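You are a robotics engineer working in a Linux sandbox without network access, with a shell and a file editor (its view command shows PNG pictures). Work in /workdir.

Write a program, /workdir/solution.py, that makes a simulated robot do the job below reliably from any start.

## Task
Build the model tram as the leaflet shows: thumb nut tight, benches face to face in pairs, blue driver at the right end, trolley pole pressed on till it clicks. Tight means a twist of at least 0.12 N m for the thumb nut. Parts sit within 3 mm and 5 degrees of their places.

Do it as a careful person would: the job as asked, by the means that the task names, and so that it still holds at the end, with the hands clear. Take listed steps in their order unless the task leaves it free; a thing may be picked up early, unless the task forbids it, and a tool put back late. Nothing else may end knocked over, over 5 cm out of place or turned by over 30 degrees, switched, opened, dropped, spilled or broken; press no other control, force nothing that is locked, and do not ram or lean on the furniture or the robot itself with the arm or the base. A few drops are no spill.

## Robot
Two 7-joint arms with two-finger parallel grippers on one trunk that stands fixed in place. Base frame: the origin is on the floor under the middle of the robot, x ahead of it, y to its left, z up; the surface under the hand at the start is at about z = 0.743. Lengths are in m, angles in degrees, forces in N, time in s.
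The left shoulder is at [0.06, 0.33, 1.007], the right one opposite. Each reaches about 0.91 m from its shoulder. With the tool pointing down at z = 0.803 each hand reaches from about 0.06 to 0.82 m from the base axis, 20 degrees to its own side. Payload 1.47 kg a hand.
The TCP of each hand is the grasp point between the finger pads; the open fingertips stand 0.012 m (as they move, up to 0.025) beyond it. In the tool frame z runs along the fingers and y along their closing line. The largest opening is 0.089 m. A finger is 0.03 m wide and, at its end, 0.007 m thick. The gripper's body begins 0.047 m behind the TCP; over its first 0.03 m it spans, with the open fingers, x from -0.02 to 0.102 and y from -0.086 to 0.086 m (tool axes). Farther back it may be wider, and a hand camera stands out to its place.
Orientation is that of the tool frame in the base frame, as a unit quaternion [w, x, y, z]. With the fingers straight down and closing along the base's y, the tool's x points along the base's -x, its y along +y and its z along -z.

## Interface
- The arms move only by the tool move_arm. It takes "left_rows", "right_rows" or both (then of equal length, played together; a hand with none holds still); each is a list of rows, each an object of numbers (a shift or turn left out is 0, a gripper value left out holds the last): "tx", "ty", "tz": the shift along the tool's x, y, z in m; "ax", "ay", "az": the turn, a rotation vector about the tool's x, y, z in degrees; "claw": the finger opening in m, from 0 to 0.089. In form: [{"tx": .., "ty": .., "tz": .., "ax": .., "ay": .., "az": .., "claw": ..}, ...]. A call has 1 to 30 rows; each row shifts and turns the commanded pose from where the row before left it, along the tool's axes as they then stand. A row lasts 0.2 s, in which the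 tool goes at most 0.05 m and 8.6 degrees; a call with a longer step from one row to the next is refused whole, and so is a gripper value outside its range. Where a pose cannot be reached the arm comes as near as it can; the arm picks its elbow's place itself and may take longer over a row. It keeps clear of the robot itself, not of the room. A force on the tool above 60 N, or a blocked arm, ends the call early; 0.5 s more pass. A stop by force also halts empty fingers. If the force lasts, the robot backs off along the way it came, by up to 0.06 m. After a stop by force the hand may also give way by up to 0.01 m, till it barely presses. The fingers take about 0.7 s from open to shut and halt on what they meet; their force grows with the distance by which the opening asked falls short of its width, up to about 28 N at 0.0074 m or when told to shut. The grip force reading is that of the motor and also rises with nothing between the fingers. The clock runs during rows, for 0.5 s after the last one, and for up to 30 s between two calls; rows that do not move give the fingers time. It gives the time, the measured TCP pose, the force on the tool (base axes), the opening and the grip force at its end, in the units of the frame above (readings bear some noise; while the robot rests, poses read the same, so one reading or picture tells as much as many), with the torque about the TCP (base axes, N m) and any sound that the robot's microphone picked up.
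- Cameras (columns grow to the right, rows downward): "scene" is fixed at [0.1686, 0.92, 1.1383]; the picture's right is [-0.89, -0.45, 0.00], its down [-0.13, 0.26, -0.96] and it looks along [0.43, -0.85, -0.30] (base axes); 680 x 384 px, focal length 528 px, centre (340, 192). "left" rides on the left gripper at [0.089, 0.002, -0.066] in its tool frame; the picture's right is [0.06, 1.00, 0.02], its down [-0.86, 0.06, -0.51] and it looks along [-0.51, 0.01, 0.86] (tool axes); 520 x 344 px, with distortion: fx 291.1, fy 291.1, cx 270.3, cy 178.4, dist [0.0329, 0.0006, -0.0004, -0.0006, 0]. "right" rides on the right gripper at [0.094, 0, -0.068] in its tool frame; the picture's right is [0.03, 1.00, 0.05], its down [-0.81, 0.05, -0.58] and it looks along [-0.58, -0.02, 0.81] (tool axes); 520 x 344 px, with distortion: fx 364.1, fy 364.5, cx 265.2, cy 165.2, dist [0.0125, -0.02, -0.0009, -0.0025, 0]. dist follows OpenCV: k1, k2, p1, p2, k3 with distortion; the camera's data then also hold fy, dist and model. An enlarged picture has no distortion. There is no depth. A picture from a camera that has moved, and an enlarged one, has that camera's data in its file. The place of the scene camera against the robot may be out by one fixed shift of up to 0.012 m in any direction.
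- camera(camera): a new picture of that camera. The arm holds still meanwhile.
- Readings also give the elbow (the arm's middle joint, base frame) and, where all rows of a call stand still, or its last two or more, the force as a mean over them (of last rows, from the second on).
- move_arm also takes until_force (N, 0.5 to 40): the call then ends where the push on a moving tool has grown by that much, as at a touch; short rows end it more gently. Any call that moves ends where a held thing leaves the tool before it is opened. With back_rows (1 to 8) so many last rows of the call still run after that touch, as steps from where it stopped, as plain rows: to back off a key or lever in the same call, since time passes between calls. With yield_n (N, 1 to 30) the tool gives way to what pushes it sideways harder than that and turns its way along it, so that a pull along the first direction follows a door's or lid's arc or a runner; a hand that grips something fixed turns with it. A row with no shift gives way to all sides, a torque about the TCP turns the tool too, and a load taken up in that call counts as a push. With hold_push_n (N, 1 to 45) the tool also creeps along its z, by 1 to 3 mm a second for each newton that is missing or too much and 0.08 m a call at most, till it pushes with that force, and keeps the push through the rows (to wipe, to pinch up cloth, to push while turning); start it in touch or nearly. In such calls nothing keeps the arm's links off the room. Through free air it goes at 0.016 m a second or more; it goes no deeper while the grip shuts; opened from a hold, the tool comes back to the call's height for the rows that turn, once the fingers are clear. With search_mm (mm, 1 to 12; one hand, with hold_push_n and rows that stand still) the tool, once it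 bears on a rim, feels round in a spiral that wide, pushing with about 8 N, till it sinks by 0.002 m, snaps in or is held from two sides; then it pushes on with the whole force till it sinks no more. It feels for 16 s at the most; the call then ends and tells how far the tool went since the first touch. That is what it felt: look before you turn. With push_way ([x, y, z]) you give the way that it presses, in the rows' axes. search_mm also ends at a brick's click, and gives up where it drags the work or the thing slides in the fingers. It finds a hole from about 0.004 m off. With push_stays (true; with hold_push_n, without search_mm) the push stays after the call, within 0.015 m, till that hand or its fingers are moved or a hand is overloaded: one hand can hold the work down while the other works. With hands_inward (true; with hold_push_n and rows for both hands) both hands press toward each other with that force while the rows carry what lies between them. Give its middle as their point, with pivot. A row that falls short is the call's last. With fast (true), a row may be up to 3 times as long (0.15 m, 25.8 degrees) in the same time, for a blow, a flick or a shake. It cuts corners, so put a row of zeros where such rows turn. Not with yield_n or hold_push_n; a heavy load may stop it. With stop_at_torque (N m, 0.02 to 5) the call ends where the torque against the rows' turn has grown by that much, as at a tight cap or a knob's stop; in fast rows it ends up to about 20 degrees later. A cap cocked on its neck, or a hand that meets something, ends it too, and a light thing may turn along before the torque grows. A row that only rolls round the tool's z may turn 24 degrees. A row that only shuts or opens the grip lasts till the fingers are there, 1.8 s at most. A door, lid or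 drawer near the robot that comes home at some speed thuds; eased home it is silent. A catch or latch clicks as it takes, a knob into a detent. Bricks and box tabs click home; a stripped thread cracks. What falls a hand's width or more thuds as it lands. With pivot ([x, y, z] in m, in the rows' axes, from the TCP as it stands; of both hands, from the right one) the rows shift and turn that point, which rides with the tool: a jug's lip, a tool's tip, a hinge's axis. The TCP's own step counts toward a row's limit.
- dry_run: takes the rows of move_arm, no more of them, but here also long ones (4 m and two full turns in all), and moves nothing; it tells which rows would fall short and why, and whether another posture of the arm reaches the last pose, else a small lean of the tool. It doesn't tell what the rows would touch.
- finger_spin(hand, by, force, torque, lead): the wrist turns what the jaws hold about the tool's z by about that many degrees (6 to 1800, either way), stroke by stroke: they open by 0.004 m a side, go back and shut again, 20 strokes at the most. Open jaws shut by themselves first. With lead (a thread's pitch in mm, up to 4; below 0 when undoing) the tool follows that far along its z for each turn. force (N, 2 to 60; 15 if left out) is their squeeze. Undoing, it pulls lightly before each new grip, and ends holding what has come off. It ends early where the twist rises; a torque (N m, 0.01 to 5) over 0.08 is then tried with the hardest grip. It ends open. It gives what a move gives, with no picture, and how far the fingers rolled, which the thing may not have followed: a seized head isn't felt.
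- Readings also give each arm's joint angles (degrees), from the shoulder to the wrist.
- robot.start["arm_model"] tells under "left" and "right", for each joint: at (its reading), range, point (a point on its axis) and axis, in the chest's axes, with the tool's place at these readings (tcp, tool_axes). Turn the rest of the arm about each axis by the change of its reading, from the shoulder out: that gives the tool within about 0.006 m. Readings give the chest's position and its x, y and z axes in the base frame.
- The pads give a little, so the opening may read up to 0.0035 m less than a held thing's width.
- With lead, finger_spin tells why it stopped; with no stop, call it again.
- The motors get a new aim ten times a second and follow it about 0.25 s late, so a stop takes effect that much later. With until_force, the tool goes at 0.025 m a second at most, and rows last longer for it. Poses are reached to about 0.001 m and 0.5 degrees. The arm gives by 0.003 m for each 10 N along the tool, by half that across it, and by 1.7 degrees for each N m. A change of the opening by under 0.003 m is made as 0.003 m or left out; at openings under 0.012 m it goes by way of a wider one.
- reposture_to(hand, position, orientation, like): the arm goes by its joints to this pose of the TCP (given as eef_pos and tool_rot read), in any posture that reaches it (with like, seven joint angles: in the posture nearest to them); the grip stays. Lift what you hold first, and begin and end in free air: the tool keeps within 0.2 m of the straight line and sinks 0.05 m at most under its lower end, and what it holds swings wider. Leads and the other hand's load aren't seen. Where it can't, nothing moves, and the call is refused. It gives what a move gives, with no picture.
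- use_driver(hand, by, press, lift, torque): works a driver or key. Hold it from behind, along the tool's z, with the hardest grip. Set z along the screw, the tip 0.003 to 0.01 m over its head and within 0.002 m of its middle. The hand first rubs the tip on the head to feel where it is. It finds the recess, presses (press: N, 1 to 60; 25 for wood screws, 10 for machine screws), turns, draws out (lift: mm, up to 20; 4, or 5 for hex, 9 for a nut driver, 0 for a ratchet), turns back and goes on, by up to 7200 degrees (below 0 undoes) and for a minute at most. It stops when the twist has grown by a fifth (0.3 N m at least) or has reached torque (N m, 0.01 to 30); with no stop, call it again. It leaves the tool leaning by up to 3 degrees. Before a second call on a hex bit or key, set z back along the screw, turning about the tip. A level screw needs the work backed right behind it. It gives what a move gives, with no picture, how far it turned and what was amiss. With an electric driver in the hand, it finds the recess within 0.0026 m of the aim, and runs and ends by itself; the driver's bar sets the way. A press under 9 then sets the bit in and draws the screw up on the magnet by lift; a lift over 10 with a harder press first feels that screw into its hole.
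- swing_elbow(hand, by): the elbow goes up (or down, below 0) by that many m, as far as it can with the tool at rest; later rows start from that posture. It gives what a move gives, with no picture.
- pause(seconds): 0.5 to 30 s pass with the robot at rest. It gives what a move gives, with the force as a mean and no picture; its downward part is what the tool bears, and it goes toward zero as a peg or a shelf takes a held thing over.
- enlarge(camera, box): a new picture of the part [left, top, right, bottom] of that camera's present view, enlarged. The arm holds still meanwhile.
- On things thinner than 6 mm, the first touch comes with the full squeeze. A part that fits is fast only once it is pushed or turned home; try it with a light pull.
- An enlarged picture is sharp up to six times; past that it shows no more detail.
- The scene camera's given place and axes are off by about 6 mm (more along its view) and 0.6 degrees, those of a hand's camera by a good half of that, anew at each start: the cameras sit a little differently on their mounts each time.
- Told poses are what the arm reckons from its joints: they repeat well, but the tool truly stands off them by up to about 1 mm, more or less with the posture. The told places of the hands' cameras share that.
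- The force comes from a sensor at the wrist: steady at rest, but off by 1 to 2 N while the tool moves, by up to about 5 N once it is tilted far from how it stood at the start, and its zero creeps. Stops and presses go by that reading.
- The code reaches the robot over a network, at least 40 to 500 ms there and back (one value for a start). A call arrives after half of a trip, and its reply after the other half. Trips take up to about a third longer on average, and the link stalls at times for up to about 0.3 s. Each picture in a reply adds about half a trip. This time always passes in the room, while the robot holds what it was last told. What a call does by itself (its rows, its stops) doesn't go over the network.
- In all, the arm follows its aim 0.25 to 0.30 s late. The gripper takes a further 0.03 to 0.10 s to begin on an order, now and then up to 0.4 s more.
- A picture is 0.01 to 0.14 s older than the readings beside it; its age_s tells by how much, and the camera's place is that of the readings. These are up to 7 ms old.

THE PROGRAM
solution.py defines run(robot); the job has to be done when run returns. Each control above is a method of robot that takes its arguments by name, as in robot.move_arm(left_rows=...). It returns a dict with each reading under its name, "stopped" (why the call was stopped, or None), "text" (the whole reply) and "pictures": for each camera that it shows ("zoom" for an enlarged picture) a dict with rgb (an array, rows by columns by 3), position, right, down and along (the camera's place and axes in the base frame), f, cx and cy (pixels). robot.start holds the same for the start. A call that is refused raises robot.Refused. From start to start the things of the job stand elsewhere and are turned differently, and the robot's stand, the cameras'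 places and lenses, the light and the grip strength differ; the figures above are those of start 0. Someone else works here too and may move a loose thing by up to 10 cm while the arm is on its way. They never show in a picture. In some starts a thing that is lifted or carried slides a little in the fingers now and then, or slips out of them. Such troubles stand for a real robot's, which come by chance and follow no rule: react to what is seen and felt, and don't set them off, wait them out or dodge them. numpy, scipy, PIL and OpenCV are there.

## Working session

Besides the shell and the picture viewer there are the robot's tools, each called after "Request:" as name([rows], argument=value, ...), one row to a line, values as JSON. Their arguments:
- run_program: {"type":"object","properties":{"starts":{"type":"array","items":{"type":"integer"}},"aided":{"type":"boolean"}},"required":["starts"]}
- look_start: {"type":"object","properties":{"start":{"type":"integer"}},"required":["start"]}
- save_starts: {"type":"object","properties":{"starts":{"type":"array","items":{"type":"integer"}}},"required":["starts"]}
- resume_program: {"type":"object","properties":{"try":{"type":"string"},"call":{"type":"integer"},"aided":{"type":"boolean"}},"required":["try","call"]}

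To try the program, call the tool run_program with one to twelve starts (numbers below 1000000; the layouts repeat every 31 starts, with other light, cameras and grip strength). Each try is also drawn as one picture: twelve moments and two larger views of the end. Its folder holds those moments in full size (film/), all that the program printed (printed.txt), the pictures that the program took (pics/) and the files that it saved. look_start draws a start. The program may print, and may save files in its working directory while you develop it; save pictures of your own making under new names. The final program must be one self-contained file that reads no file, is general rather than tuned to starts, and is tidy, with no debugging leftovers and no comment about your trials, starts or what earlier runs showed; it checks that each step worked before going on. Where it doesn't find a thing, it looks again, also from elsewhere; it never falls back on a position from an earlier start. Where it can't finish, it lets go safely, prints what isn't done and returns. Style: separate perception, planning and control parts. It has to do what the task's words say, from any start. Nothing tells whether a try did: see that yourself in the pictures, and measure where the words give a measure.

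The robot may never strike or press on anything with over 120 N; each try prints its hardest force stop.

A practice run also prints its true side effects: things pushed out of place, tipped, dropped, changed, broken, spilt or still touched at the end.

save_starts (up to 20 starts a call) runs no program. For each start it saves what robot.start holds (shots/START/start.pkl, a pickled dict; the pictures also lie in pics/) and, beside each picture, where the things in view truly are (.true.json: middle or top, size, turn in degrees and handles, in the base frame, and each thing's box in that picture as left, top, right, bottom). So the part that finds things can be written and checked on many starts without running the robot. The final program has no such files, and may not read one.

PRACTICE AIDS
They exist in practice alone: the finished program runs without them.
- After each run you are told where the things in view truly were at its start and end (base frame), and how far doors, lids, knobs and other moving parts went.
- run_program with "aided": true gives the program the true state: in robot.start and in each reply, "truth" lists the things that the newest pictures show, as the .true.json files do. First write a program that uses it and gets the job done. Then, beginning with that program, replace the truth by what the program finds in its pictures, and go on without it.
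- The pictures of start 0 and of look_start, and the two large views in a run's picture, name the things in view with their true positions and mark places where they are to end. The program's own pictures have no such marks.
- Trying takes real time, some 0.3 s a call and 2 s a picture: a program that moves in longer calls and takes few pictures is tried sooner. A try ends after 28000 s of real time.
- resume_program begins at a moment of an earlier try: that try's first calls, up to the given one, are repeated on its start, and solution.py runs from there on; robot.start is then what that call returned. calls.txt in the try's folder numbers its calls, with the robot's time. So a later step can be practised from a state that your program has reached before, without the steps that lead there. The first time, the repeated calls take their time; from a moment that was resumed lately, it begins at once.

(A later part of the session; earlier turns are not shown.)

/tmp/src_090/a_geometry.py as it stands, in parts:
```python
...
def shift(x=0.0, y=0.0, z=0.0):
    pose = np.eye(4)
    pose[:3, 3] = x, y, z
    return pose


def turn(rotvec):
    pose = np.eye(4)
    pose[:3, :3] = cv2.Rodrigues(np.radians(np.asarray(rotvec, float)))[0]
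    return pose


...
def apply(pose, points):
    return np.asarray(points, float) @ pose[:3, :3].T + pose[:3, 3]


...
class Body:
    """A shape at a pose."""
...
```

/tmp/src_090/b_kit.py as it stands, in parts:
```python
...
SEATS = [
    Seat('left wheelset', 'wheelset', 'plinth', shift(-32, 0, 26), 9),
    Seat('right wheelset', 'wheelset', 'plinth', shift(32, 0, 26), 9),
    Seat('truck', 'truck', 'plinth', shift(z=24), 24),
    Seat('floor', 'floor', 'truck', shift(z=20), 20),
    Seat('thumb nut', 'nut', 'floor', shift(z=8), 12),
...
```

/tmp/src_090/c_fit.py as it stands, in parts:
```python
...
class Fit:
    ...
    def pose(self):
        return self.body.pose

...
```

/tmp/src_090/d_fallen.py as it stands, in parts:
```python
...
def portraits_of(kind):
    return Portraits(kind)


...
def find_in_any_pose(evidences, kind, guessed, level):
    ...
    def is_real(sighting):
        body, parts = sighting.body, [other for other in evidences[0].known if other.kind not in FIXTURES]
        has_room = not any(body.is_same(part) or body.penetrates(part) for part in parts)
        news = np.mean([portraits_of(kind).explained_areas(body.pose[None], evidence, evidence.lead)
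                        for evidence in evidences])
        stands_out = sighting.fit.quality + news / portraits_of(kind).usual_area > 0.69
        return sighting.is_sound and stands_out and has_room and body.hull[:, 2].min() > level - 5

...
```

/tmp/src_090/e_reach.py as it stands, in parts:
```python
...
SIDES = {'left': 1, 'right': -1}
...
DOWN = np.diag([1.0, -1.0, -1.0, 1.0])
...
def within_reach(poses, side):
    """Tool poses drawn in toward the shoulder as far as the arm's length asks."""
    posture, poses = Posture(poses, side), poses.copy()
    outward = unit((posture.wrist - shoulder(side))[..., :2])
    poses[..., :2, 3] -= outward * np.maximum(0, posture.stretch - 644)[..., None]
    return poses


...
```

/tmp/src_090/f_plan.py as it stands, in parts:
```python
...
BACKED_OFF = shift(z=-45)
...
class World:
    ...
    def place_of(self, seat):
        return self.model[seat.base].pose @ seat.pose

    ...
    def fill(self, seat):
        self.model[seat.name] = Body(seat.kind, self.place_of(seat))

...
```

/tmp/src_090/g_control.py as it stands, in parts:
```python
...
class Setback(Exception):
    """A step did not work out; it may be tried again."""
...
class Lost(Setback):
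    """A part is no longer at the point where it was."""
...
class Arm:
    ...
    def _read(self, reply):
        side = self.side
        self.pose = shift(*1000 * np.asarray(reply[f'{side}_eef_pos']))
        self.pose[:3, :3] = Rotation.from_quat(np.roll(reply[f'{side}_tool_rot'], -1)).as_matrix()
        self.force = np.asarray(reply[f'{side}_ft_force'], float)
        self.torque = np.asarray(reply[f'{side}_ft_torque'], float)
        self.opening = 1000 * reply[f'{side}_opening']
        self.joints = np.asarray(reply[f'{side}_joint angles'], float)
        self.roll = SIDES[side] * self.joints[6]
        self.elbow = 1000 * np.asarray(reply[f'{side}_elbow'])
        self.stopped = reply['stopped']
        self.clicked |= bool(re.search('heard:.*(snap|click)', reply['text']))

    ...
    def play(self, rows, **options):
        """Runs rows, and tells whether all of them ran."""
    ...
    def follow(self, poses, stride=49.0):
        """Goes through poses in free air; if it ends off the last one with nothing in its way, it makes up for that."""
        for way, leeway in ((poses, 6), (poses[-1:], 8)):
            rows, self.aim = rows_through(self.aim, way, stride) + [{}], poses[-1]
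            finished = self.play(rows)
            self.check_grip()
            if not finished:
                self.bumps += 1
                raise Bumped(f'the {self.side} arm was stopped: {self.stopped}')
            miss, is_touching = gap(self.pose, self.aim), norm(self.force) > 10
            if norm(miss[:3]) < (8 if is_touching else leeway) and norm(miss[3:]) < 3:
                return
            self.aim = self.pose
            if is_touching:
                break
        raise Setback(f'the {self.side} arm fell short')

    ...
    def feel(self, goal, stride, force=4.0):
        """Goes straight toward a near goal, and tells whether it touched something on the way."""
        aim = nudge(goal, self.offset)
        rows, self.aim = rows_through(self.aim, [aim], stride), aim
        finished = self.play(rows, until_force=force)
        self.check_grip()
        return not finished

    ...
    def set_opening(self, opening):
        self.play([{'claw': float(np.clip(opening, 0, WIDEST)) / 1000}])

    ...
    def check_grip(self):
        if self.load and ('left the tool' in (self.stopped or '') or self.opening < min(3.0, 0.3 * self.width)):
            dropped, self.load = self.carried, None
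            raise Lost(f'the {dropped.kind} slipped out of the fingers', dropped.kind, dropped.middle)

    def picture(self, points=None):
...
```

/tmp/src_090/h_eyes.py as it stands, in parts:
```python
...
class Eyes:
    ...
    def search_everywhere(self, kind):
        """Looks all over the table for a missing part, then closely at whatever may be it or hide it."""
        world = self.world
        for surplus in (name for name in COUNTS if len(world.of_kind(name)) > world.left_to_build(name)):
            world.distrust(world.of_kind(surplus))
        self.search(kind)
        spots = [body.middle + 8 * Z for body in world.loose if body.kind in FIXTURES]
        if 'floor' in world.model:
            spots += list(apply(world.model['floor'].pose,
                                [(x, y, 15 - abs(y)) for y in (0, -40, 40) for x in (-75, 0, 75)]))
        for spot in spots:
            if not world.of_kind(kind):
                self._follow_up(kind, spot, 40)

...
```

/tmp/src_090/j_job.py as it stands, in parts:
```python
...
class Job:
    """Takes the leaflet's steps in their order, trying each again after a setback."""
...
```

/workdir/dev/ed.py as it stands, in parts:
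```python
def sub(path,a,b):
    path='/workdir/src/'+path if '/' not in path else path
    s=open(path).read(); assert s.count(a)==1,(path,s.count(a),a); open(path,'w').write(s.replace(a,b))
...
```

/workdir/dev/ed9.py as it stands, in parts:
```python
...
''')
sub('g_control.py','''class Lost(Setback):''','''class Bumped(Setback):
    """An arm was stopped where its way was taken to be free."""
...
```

View /workdir/dev/v/a.png

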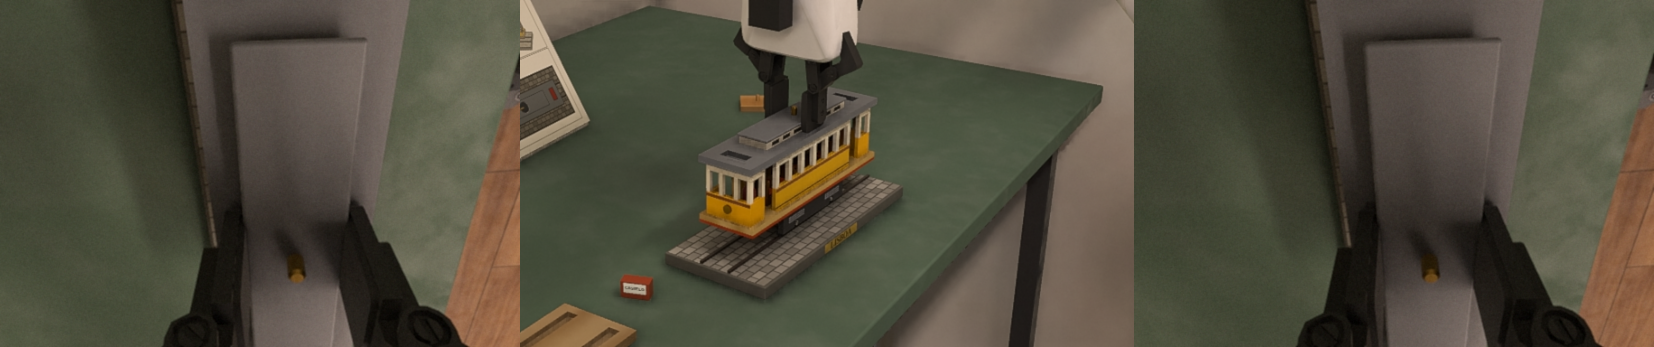

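```bash
cd /workdir/dev && for k in wheelset truck roof; do echo "$k rejected (q news):" $(awk -v k=$k '$1=="C" && $4==k && $5+$6<=0.69 {print $5+$6"("$5","$8")"}' /tmp/x2.txt | sort -r | head -8); echo "$k accepted near result:" $(awk -v k=$k '$1=="C" && $4==k && $5+$6>0.69 && $8!="none" && $8<3 {print $5"/"$6}' /tmp/x2.txt | sort | head -14); done; cat > ed10.py <<'E'
from ed import sub
sub('g_control.py','''            if not finished:
                self.bumps += 1
''','''            if self.felt_slip:
                raise Setback('a part slipped out of the other hand')
            if not finished:
                self.bumps += 1
''')
sub('g_control.py','''        self.stopped = reply['stopped']
''','''        self.stopped, self.felt_slip = reply['stopped'], 'left the tool' in (reply['stopped'] or '')
''')
sub('g_control.py','''        if self.load and ('left the tool' in (self.stopped or '') or self.opening < min(3.0, 0.3 * self.width)):
            dropped, self.load = self.carried, None
            raise Lost(f'the {dropped.kind} slipped out of the fingers', dropped.kind, dropped.middle)
''','''        if self.load and (self.felt_slip or self.opening < min(3.0, 0.3 * self.width)):
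            dropped, self.load = self.carried, None
            self._empty_fingers()
            raise Lost(f'the {dropped.kind} slipped out of the fingers', dropped.kind, dropped.middle)

    def _empty_fingers(self):
        """After a slip the fingers may shut on the part again, or on something else; sets that down right below."""
        self.play([{}] * 4)
        if self.opening > 1:
            self.feel(shift(z=-250) @ self.pose, 1.5, 3)
            self.set_opening(self.opening + 10)
            self.follow([within_reach(self.aim @ BACKED_OFF, self.side)], 12)
''')
sub('h_eyes.py','''                                [(x, y, 15 - abs(y)) for y in (0, -40, 40) for x in (-75, 0, 75)]))
''','''                                [(x, y, 15 - abs(y)) for y in (0, -40, 40) for x in (-75, 0, 75)]))
        elif 'plinth' in world.model:
            spots += list(apply(world.model['plinth'].pose, [(x, 0, 25) for x in (-85, 0, 85)]))
''')
E
python3 ed10.py; grep -n "^BACKED_OFF" ../src/*.py; grep -n "^FIXTURES\|^FIGURES\|^ROUND\|^ONE_WAY" ../src/*.py; grep -n -A3 "^\[94[0-9] " ../runs/051_start95/log.txt | cut -c1-150 | head -12; grep -n "def fill" -A 8 ../src/f_plan.py;  grep -n "def place_of" -A 6 ../src/f_plan.py; grep -n "^SEATS" -A 16 ../src/b_kit.py; cat build.py
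```

```text
wheelset rejected (q news):
wheelset accepted near result: 0.52/0.71 0.58/0.67 0.60/0.54 0.62/0.53 0.63/0.71 0.64/0.82 0.65/0.66 0.66/0.51 0.68/0.72 0.68/0.76 0.69/0.01 0.70/0.04 0.70/0.64 0.70/0.67
truck rejected (q news): 0.49(0.43,13) 0.49(0.42,7) 0.45(0.40,12) 0.45(0.40,10) 0.39(0.34,15)
truck accepted near result: 0.48/0.78 0.81/0.86 0.81/1.01 0.82/0.80 0.84/0.96 0.85/0.64 0.86/0.84 0.86/0.90 0.86/1.16 0.88/0.84 0.88/0.97 0.88/1.01 0.89/0.90 0.89/1.08
roof rejected (q news):
roof accepted near result: 0.83/1.22 0.87/1.13 0.88/1.12 0.88/1.12 0.88/1.23 0.88/1.25 0.89/0.81 0.89/0.81 0.89/0.82 0.89/0.82 0.89/0.83 0.89/1.07 0.90/1.07 0.90/1.16
../src/f_plan.py:8:BACKED_OFF = shift(z=-45)
../src/b_kit.py:159:FIXTURES = ('leaflet', 'rack', 'tray', 'peg', 'stray')
../src/b_kit.py:160:FIGURES = ('driver', 'passenger')
../src/b_kit.py:161:ROUND = ('nut', *FIGURES)
../src/b_kit.py:162:ONE_WAY = ('bench', 'side', 'cab', 'pole')
493:[948 1568s]    reposture left [ 42.  35.   0.  65. -15.  92. -92.] from [ 15.  35.  44.  65. -38.  92. -77.] to [ 45.  34.  -6.  46. -11.  99. -94
494-[950 1570s]   PIN side [576.  11. 858.] 51 None 0.82
495-[970 1604s]   PIN cab [587. 108. 869.] 34 None 0.6
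496-[981 1626s]    reposture right [-35. -26.  -0. 136.  -0.  66. -35.] from [ 12. -26. -42. 136. -19.  66. -18.] to [-34. -21.  -1. 126.  -0.  75. -3
88:    def fill(self, seat):
89-        self.model[seat.name] = Body(seat.kind, self.place_of(seat))
90-
91-    def loosen(self, seat):
92-        """Counts a part that was built in as a loose one again, and returns it."""
93-        part = self.model.pop(seat.name)
94-        part.examined = True
95-        self.loose.append(part)
96-        return part
81:    def place_of(self, seat):
82-        return self.model[seat.base].pose @ seat.pose
83-
84-    def free_places(self, kind):
85-        return [self.place_of(seat) for seat in SEATS
86-                if seat.kind == kind and seat.name not in self.model and seat.base in self.model]
87-
327:SEATS = [
328-    Seat('left wheelset', 'wheelset', 'plinth', shift(-32, 0, 26), 9),
329-    Seat('right wheelset', 'wheelset', 'plinth', shift(32, 0, 26), 9),
330-    Seat('truck', 'truck', 'plinth', shift(z=24), 24),
331-    Seat('floor', 'floor', 'truck', shift(z=20), 20),
332-    Seat('thumb nut', 'nut', 'floor', shift(z=8), 12),
333-    *[Seat(f'bench {number}', 'bench', 'floor', facing(x, 0, 3, way), 5)
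334-      for number, (x, way) in enumerate(((-54, 1), (-24, -1), (24, 1), (54, -1)), 1)],
335-    Seat('driver', 'driver', 'floor', facing(74, 0, 3, 1), 5),
336-    Seat('passenger', 'passenger', 'floor', facing(-74, 0, 3, -1), 5),
337-    Seat('near side', 'side', 'floor', facing(0, -21, 3, 1), 5),
338-    Seat('far side', 'side', 'floor', facing(0, 21, 3, -1), 5),
339-    Seat('right cab', 'cab', 'floor', facing(95, 0, 3, 1), 5),
340-    Seat('left cab', 'cab', 'floor', facing(-95, 0, 3, -1), 5),
341-    Seat('roof', 'roof', 'floor', shift(z=53), 6),
342-    Seat('right destination box', 'box', 'roof', shift(94, 0, 8), 5),
343-    Seat('left destination box', 'box', 'roof', shift(-94, 0, 8), 5),
import sys,glob,pickle,zlib,base64,ast,builtins,symtable
# usage: build.py [extra files appended...] [RUNDIR:N to embed saved state]
src=''.join(open(f).read() for f in sorted(glob.glob('/workdir/src/*.py')))
for f in sys.argv[1:]:
    if ':' in f:
        d,n=f.split(':'); d=glob.glob(f'/workdir/runs/{d}*')[0]; st={**{v['n']:v['state'] for v in pickle.load(open(d+'/views.pkl','rb'))},**pickle.load(open(d+'/states.pkl','rb'))}[int(n)]
        src+=f'\nSTATE_N={n}\nSTATE={base64.b64encode(zlib.compress(pickle.dumps(st)))!r}\n'
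    else: src+='\n\n'+open(f).read()
open('/workdir/solution.py','w').write(src); g={'__name__':'__main__'}; exec(compile(src,'solution.py','exec'),g); print(len(src.splitlines()),'lines')
def walk(t):
    for s in t.get_symbols():
        if t.get_name()!='top' and s.is_global() and s.is_referenced() and s.get_name() not in g and not hasattr(builtins,s.get_name()) and s.get_name() not in('STATE','STATE_N','experiment'): print('UNDEFINED',s.get_name(),'in',t.get_name())
    for c in t.get_children(): walk(c)
walk(symtable.symtable(src,'s','exec'))
```

```bash
cd /workdir/dev && cat > ed11.py <<'E'
from ed import sub
sub('d_fallen.py','''        stands_out = sighting.fit.quality + news / portraits_of(kind).usual_area > 0.69
''','''        enough = 0.55 if kind == 'wheelset' else 0.69  # on grey cobbles a wheelset shows by its edges alone
        stands_out = sighting.fit.quality + news / portraits_of(kind).usual_area > enough
''')
E
python3 ed11.py; cat > e7.py <<'E'


def _build(job):
    w=job.world; t=w.table; t.level=740.; t.frame=shift(400); t.low=np.array([0,-600]); t.high=np.array([500,650])
    w.model['plinth']=Body('plinth',shift(560,-100.5,740)@turn(Z*-96))
    for s in SEATS:
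        if s.kind=='roof': break
        w.fill(s)
    a=job.rig.arms['left']; a.load=Body('roof',inv(a.pose)@w.place_of(s)); a.width=34
    for x in job.rig.arms.values(): x.home=shift(400,160*SIDES[x.side],1060)@DOWN
    try: a.check_grip()
    except Lost as e: print('Lost:',e,a.pose[:3,3],a.opening,a.force)
Job.build=_build
E
cd .. && python3 dev/build.py dev/e7.py
```

```text
3468 lines
```

Request:
resume_program(try="090_start235", call=831)

```text
start 235: the program ran to its end; ended at 1677 s after 18 calls; force stops 0; side effects: tram roof is still touched; picture: runs/092_start235/film.png
truly, at the start (base frame, m): cobbled plinth middle [0.721, -0.012, 0.772], turned -110.0 degrees; wheelset middle [0.456, -0.457, 0.751], turned -142.0 degrees; wheelset middle [0.834, -0.409, 0.751], turned 167.0 degrees; tram truck middle [0.519, 0.103, 0.753], turned 166.0 degrees; tram floor middle [0.577, -0.088, 0.744], turned 90.0 degrees; tram bench middle [0.498, -0.312, 0.754], turned 171.0 degrees; tram bench middle [0.452, -0.166, 0.754], turned 96.0 degrees; tram bench middle [0.718, -0.259, 0.754], turned -161.0 degrees; tram bench middle [0.607, -0.567, 0.754], turned -33.0 degrees; driver figure middle [0.649, -0.229, 0.759], turned 107.0 degrees; passenger figure middle [0.515, -0.393, 0.759], turned 144.0 degrees; tram side middle [0.6, 0.213, 0.772], turned -93.0 degrees; tram side middle [0.644, 0.21, 0.772], turned 87.0 degrees; tram cab middle [0.727, -0.201, 0.768], turned -95.0 degrees; tram cab middle [0.897, -0.344, 0.768], turned 36.0 degrees; tram roof middle [0.734, 0.288, 0.755], turned -101.0 degrees
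truly, at the end (base frame, m): cobbled plinth middle [0.56, -0.1, 0.772], turned -96.0 degrees; tram truck middle [0.56, -0.101, 0.777], turned 84.0 degrees; tram floor middle [0.561, -0.101, 0.788], turned 84.0 degrees; tram bench middle [0.558, -0.126, 0.801], turned -96.0 degrees; tram bench middle [0.567, -0.048, 0.801], turned -96.0 degrees; tram bench middle [0.555, -0.155, 0.801], turned 84.0 degrees; tram bench middle [0.564, -0.078, 0.801], turned 84.0 degrees; tram side middle [0.54, -0.099, 0.815], turned -96.0 degrees; tram side middle [0.582, -0.104, 0.815], turned 84.0 degrees; tram cab middle [0.551, -0.196, 0.815], turned -96.0 degrees; tram cab middle [0.571, -0.007, 0.815], turned 84.0 degrees; tram roof middle [0.4, 0.158, 1.043], turned 180.0 degrees; destination box middle [0.513, 0.25, 0.748], turned -30.0 degrees; destination box middle [0.619, 0.082, 0.748], turned -73.0 degrees; trolley pole middle [0.661, -0.408, 0.747], turned 100.0 degrees; wall holder middle [0.622, 0.212, 0.744], turned -93.0 degrees
Not done: roof, right destination box, left destination box, trolley pole, pressing the trolley pole on
```

```bash
cd /workdir && python3 dev/build.py && awk 'length>120{print FILENAME": "FNR}' solution.py; diff /tmp/solution_090.py solution.py; cp solution.py /tmp/solution_093.py; rm -rf /tmp/src_093; cp -r src /tmp/src_093
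```

```text
3453 lines
1364c1364,1365
<         stands_out = sighting.fit.quality + news / portraits_of(kind).usual_area > 0.69
---
>         enough = 0.55 if kind == 'wheelset' else 0.69  # on grey cobbles a wheelset shows by its edges alone
>         stands_out = sighting.fit.quality + news / portraits_of(kind).usual_area > enough
2371c2372
<         self.stopped = reply['stopped']
---
>         self.stopped, self.felt_slip = reply['stopped'], 'left the tool' in (reply['stopped'] or '')
2400a2402,2403
>             if self.felt_slip:
>                 raise Setback('a part slipped out of the other hand')
2504c2507
<         if self.load and ('left the tool' in (self.stopped or '') or self.opening < min(3.0, 0.3 * self.width)):
---
>         if self.load and (self.felt_slip or self.opening < min(3.0, 0.3 * self.width)):
2505a2509
>             self._empty_fingers()
2507a2512,2519
>     def _empty_fingers(self):
>         """After a slip the fingers may shut on the part again, or on something else; sets that down right below."""
>         self.play([{}] * 4)
>         if self.opening > 1:
>             self.feel(shift(z=-250) @ self.pose, 1.5, 3)
>             self.set_opening(self.opening + 10)
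>             self.follow([within_reach(self.aim @ BACKED_OFF, self.side)], 12)
> 
2676a2689,2690
>         elif 'plinth' in world.model:
>             spots += list(apply(world.model['plinth'].pose, [(x, 0, 25) for x in (-85, 0, 85)]))
```

```bash
cd /workdir && python3 - <<'E'
s=open('dev/e7.py').read()
s=s.replace("    try: a.check_grip()","    st=job.robot.start; print('stopped field:',st['stopped']); a._read({**st,'stopped':[l for l in st['text'].splitlines() if l.startswith('stopped')][0]})\n    try: a.check_grip()")
open('dev/e7.py','w').write(s)
E
python3 dev/build.py dev/e7.py
```

```text
3469 lines
```

Request:
resume_program(try="090_start235", call=831)

```text
start 235: the program ran to its end; ended at 1678 s after 18 calls; force stops 0; side effects: tram roof is still touched; picture: runs/093_start235/film.png
truly, at the start (base frame, m): cobbled plinth middle [0.721, -0.012, 0.772], turned -110.0 degrees; wheelset middle [0.456, -0.457, 0.751], turned -142.0 degrees; wheelset middle [0.834, -0.409, 0.751], turned 167.0 degrees; tram truck middle [0.519, 0.103, 0.753], turned 166.0 degrees; tram floor middle [0.577, -0.088, 0.744], turned 90.0 degrees; tram bench middle [0.498, -0.312, 0.754], turned 171.0 degrees; tram bench middle [0.452, -0.166, 0.754], turned 96.0 degrees; tram bench middle [0.718, -0.259, 0.754], turned -161.0 degrees; tram bench middle [0.607, -0.567, 0.754], turned -33.0 degrees; driver figure middle [0.649, -0.229, 0.759], turned 107.0 degrees; passenger figure middle [0.515, -0.393, 0.759], turned 144.0 degrees; tram side middle [0.6, 0.213, 0.772], turned -93.0 degrees; tram side middle [0.644, 0.21, 0.772], turned 87.0 degrees; tram cab middle [0.727, -0.201, 0.768], turned -95.0 degrees; tram cab middle [0.897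, -0.344, 0.768], turned 36.0 degrees; tram roof middle [0.734, 0.288, 0.755], turned -101.0 degrees
truly, at the end (base frame, m): cobbled plinth middle [0.56, -0.1, 0.772], turned -96.0 degrees; tram truck middle [0.56, -0.101, 0.777], turned 84.0 degrees; tram floor middle [0.561, -0.101, 0.788], turned 84.0 degrees; tram bench middle [0.558, -0.126, 0.801], turned -96.0 degrees; tram bench middle [0.567, -0.048, 0.801], turned -96.0 degrees; tram bench middle [0.555, -0.155, 0.801], turned 84.0 degrees; tram bench middle [0.564, -0.078, 0.801], turned 84.0 degrees; tram side middle [0.54, -0.099, 0.815], turned -96.0 degrees; tram side middle [0.582, -0.104, 0.815], turned 84.0 degrees; tram cab middle [0.551, -0.196, 0.815], turned -96.0 degrees; tram cab middle [0.571, -0.007, 0.815], turned 84.0 degrees; tram roof middle [0.399, 0.159, 1.048], turned 180.0 degrees; destination box middle [0.513, 0.25, 0.748], turned -30.0 degrees; destination box middle [0.619, 0.082, 0.748], turned -73.0 degrees; trolley pole middle [0.661, -0.408, 0.747], turned 100.0 degrees; wall holder middle [0.622, 0.212, 0.744], turned -93.0 degrees
stopped field: stopped in row 10 (left hand): the force on the tool changed by as much as was asked; the commanded pose now lies on the row's line, as far along as the tool got
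Not done: roof, right destination box, left destination box, trolley pole, pressing the trolley pole on
```

```bash
cd /workdir && python3 dev/build.py && cmp solution.py /tmp/solution_093.py
```

```text
3453 lines
```

```bash
cd /workdir && sed -i "s/^    st=job.robot.start;.*/    a.felt_slip=True/" dev/e7.py && python3 dev/build.py dev/e7.py
```

```text
3469 lines
```

Request:
resume_program(try="090_start235", call=831)

```text
start 235: the program ran to its end; ended at 1672 s after 18 calls; force stops 0; side effects: none; picture: runs/094_start235/film.png
truly, at the start (base frame, m): cobbled plinth middle [0.721, -0.012, 0.772], turned -110.0 degrees; wheelset middle [0.456, -0.457, 0.751], turned -142.0 degrees; wheelset middle [0.834, -0.409, 0.751], turned 167.0 degrees; tram truck middle [0.519, 0.103, 0.753], turned 166.0 degrees; tram floor middle [0.577, -0.088, 0.744], turned 90.0 degrees; tram bench middle [0.498, -0.312, 0.754], turned 171.0 degrees; tram bench middle [0.452, -0.166, 0.754], turned 96.0 degrees; tram bench middle [0.718, -0.259, 0.754], turned -161.0 degrees; tram bench middle [0.607, -0.567, 0.754], turned -33.0 degrees; driver figure middle [0.649, -0.229, 0.759], turned 107.0 degrees; passenger figure middle [0.515, -0.393, 0.759], turned 144.0 degrees; tram side middle [0.6, 0.213, 0.772], turned -93.0 degrees; tram side middle [0.644, 0.21, 0.772], turned 87.0 degrees; tram cab middle [0.727, -0.201, 0.768], turned -95.0 degrees; tram cab middle [0.897, -0.344, 0.768], turned 36.0 degrees; tram roof middle [0.734, 0.288, 0.755], turned -101.0 degrees
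truly, at the end (base frame, m): cobbled plinth middle [0.56, -0.1, 0.772], turned -96.0 degrees; tram truck middle [0.56, -0.101, 0.777], turned 84.0 degrees; tram floor middle [0.561, -0.101, 0.788], turned 84.0 degrees; tram bench middle [0.558, -0.126, 0.801], turned -96.0 degrees; tram bench middle [0.567, -0.048, 0.801], turned -96.0 degrees; tram bench middle [0.555, -0.155, 0.801], turned 84.0 degrees; tram bench middle [0.564, -0.078, 0.801], turned 84.0 degrees; tram side middle [0.54, -0.099, 0.815], turned -96.0 degrees; tram side middle [0.582, -0.104, 0.815], turned 84.0 degrees; tram cab middle [0.551, -0.196, 0.815], turned -96.0 degrees; tram cab middle [0.571, -0.007, 0.815], turned 83.0 degrees; tram roof middle [0.56, -0.101, 0.852], turned 84.0 degrees; destination box middle [0.513, 0.25, 0.748], turned -30.0 degrees; destination box middle [0.619, 0.082, 0.748], turned -73.0 degrees; wall holder middle [0.622, 0.212, 0.744], turned -93.0 degrees; wheel rest middle [0.531, 0.346, 0.744], turned -101.0 degrees
Lost: the roof slipped out of the fingers [ 560.6 -100.6  909.5] 66.19999999999999 [ 0.4 -1.   0. ]
Not done: roof, right destination box, left destination box, trolley pole, pressing the trolley pole on
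```

```bash
cd /workdir && python3 dev/build.py && cmp solution.py /tmp/solution_093.py
```

```text
3453 lines
```

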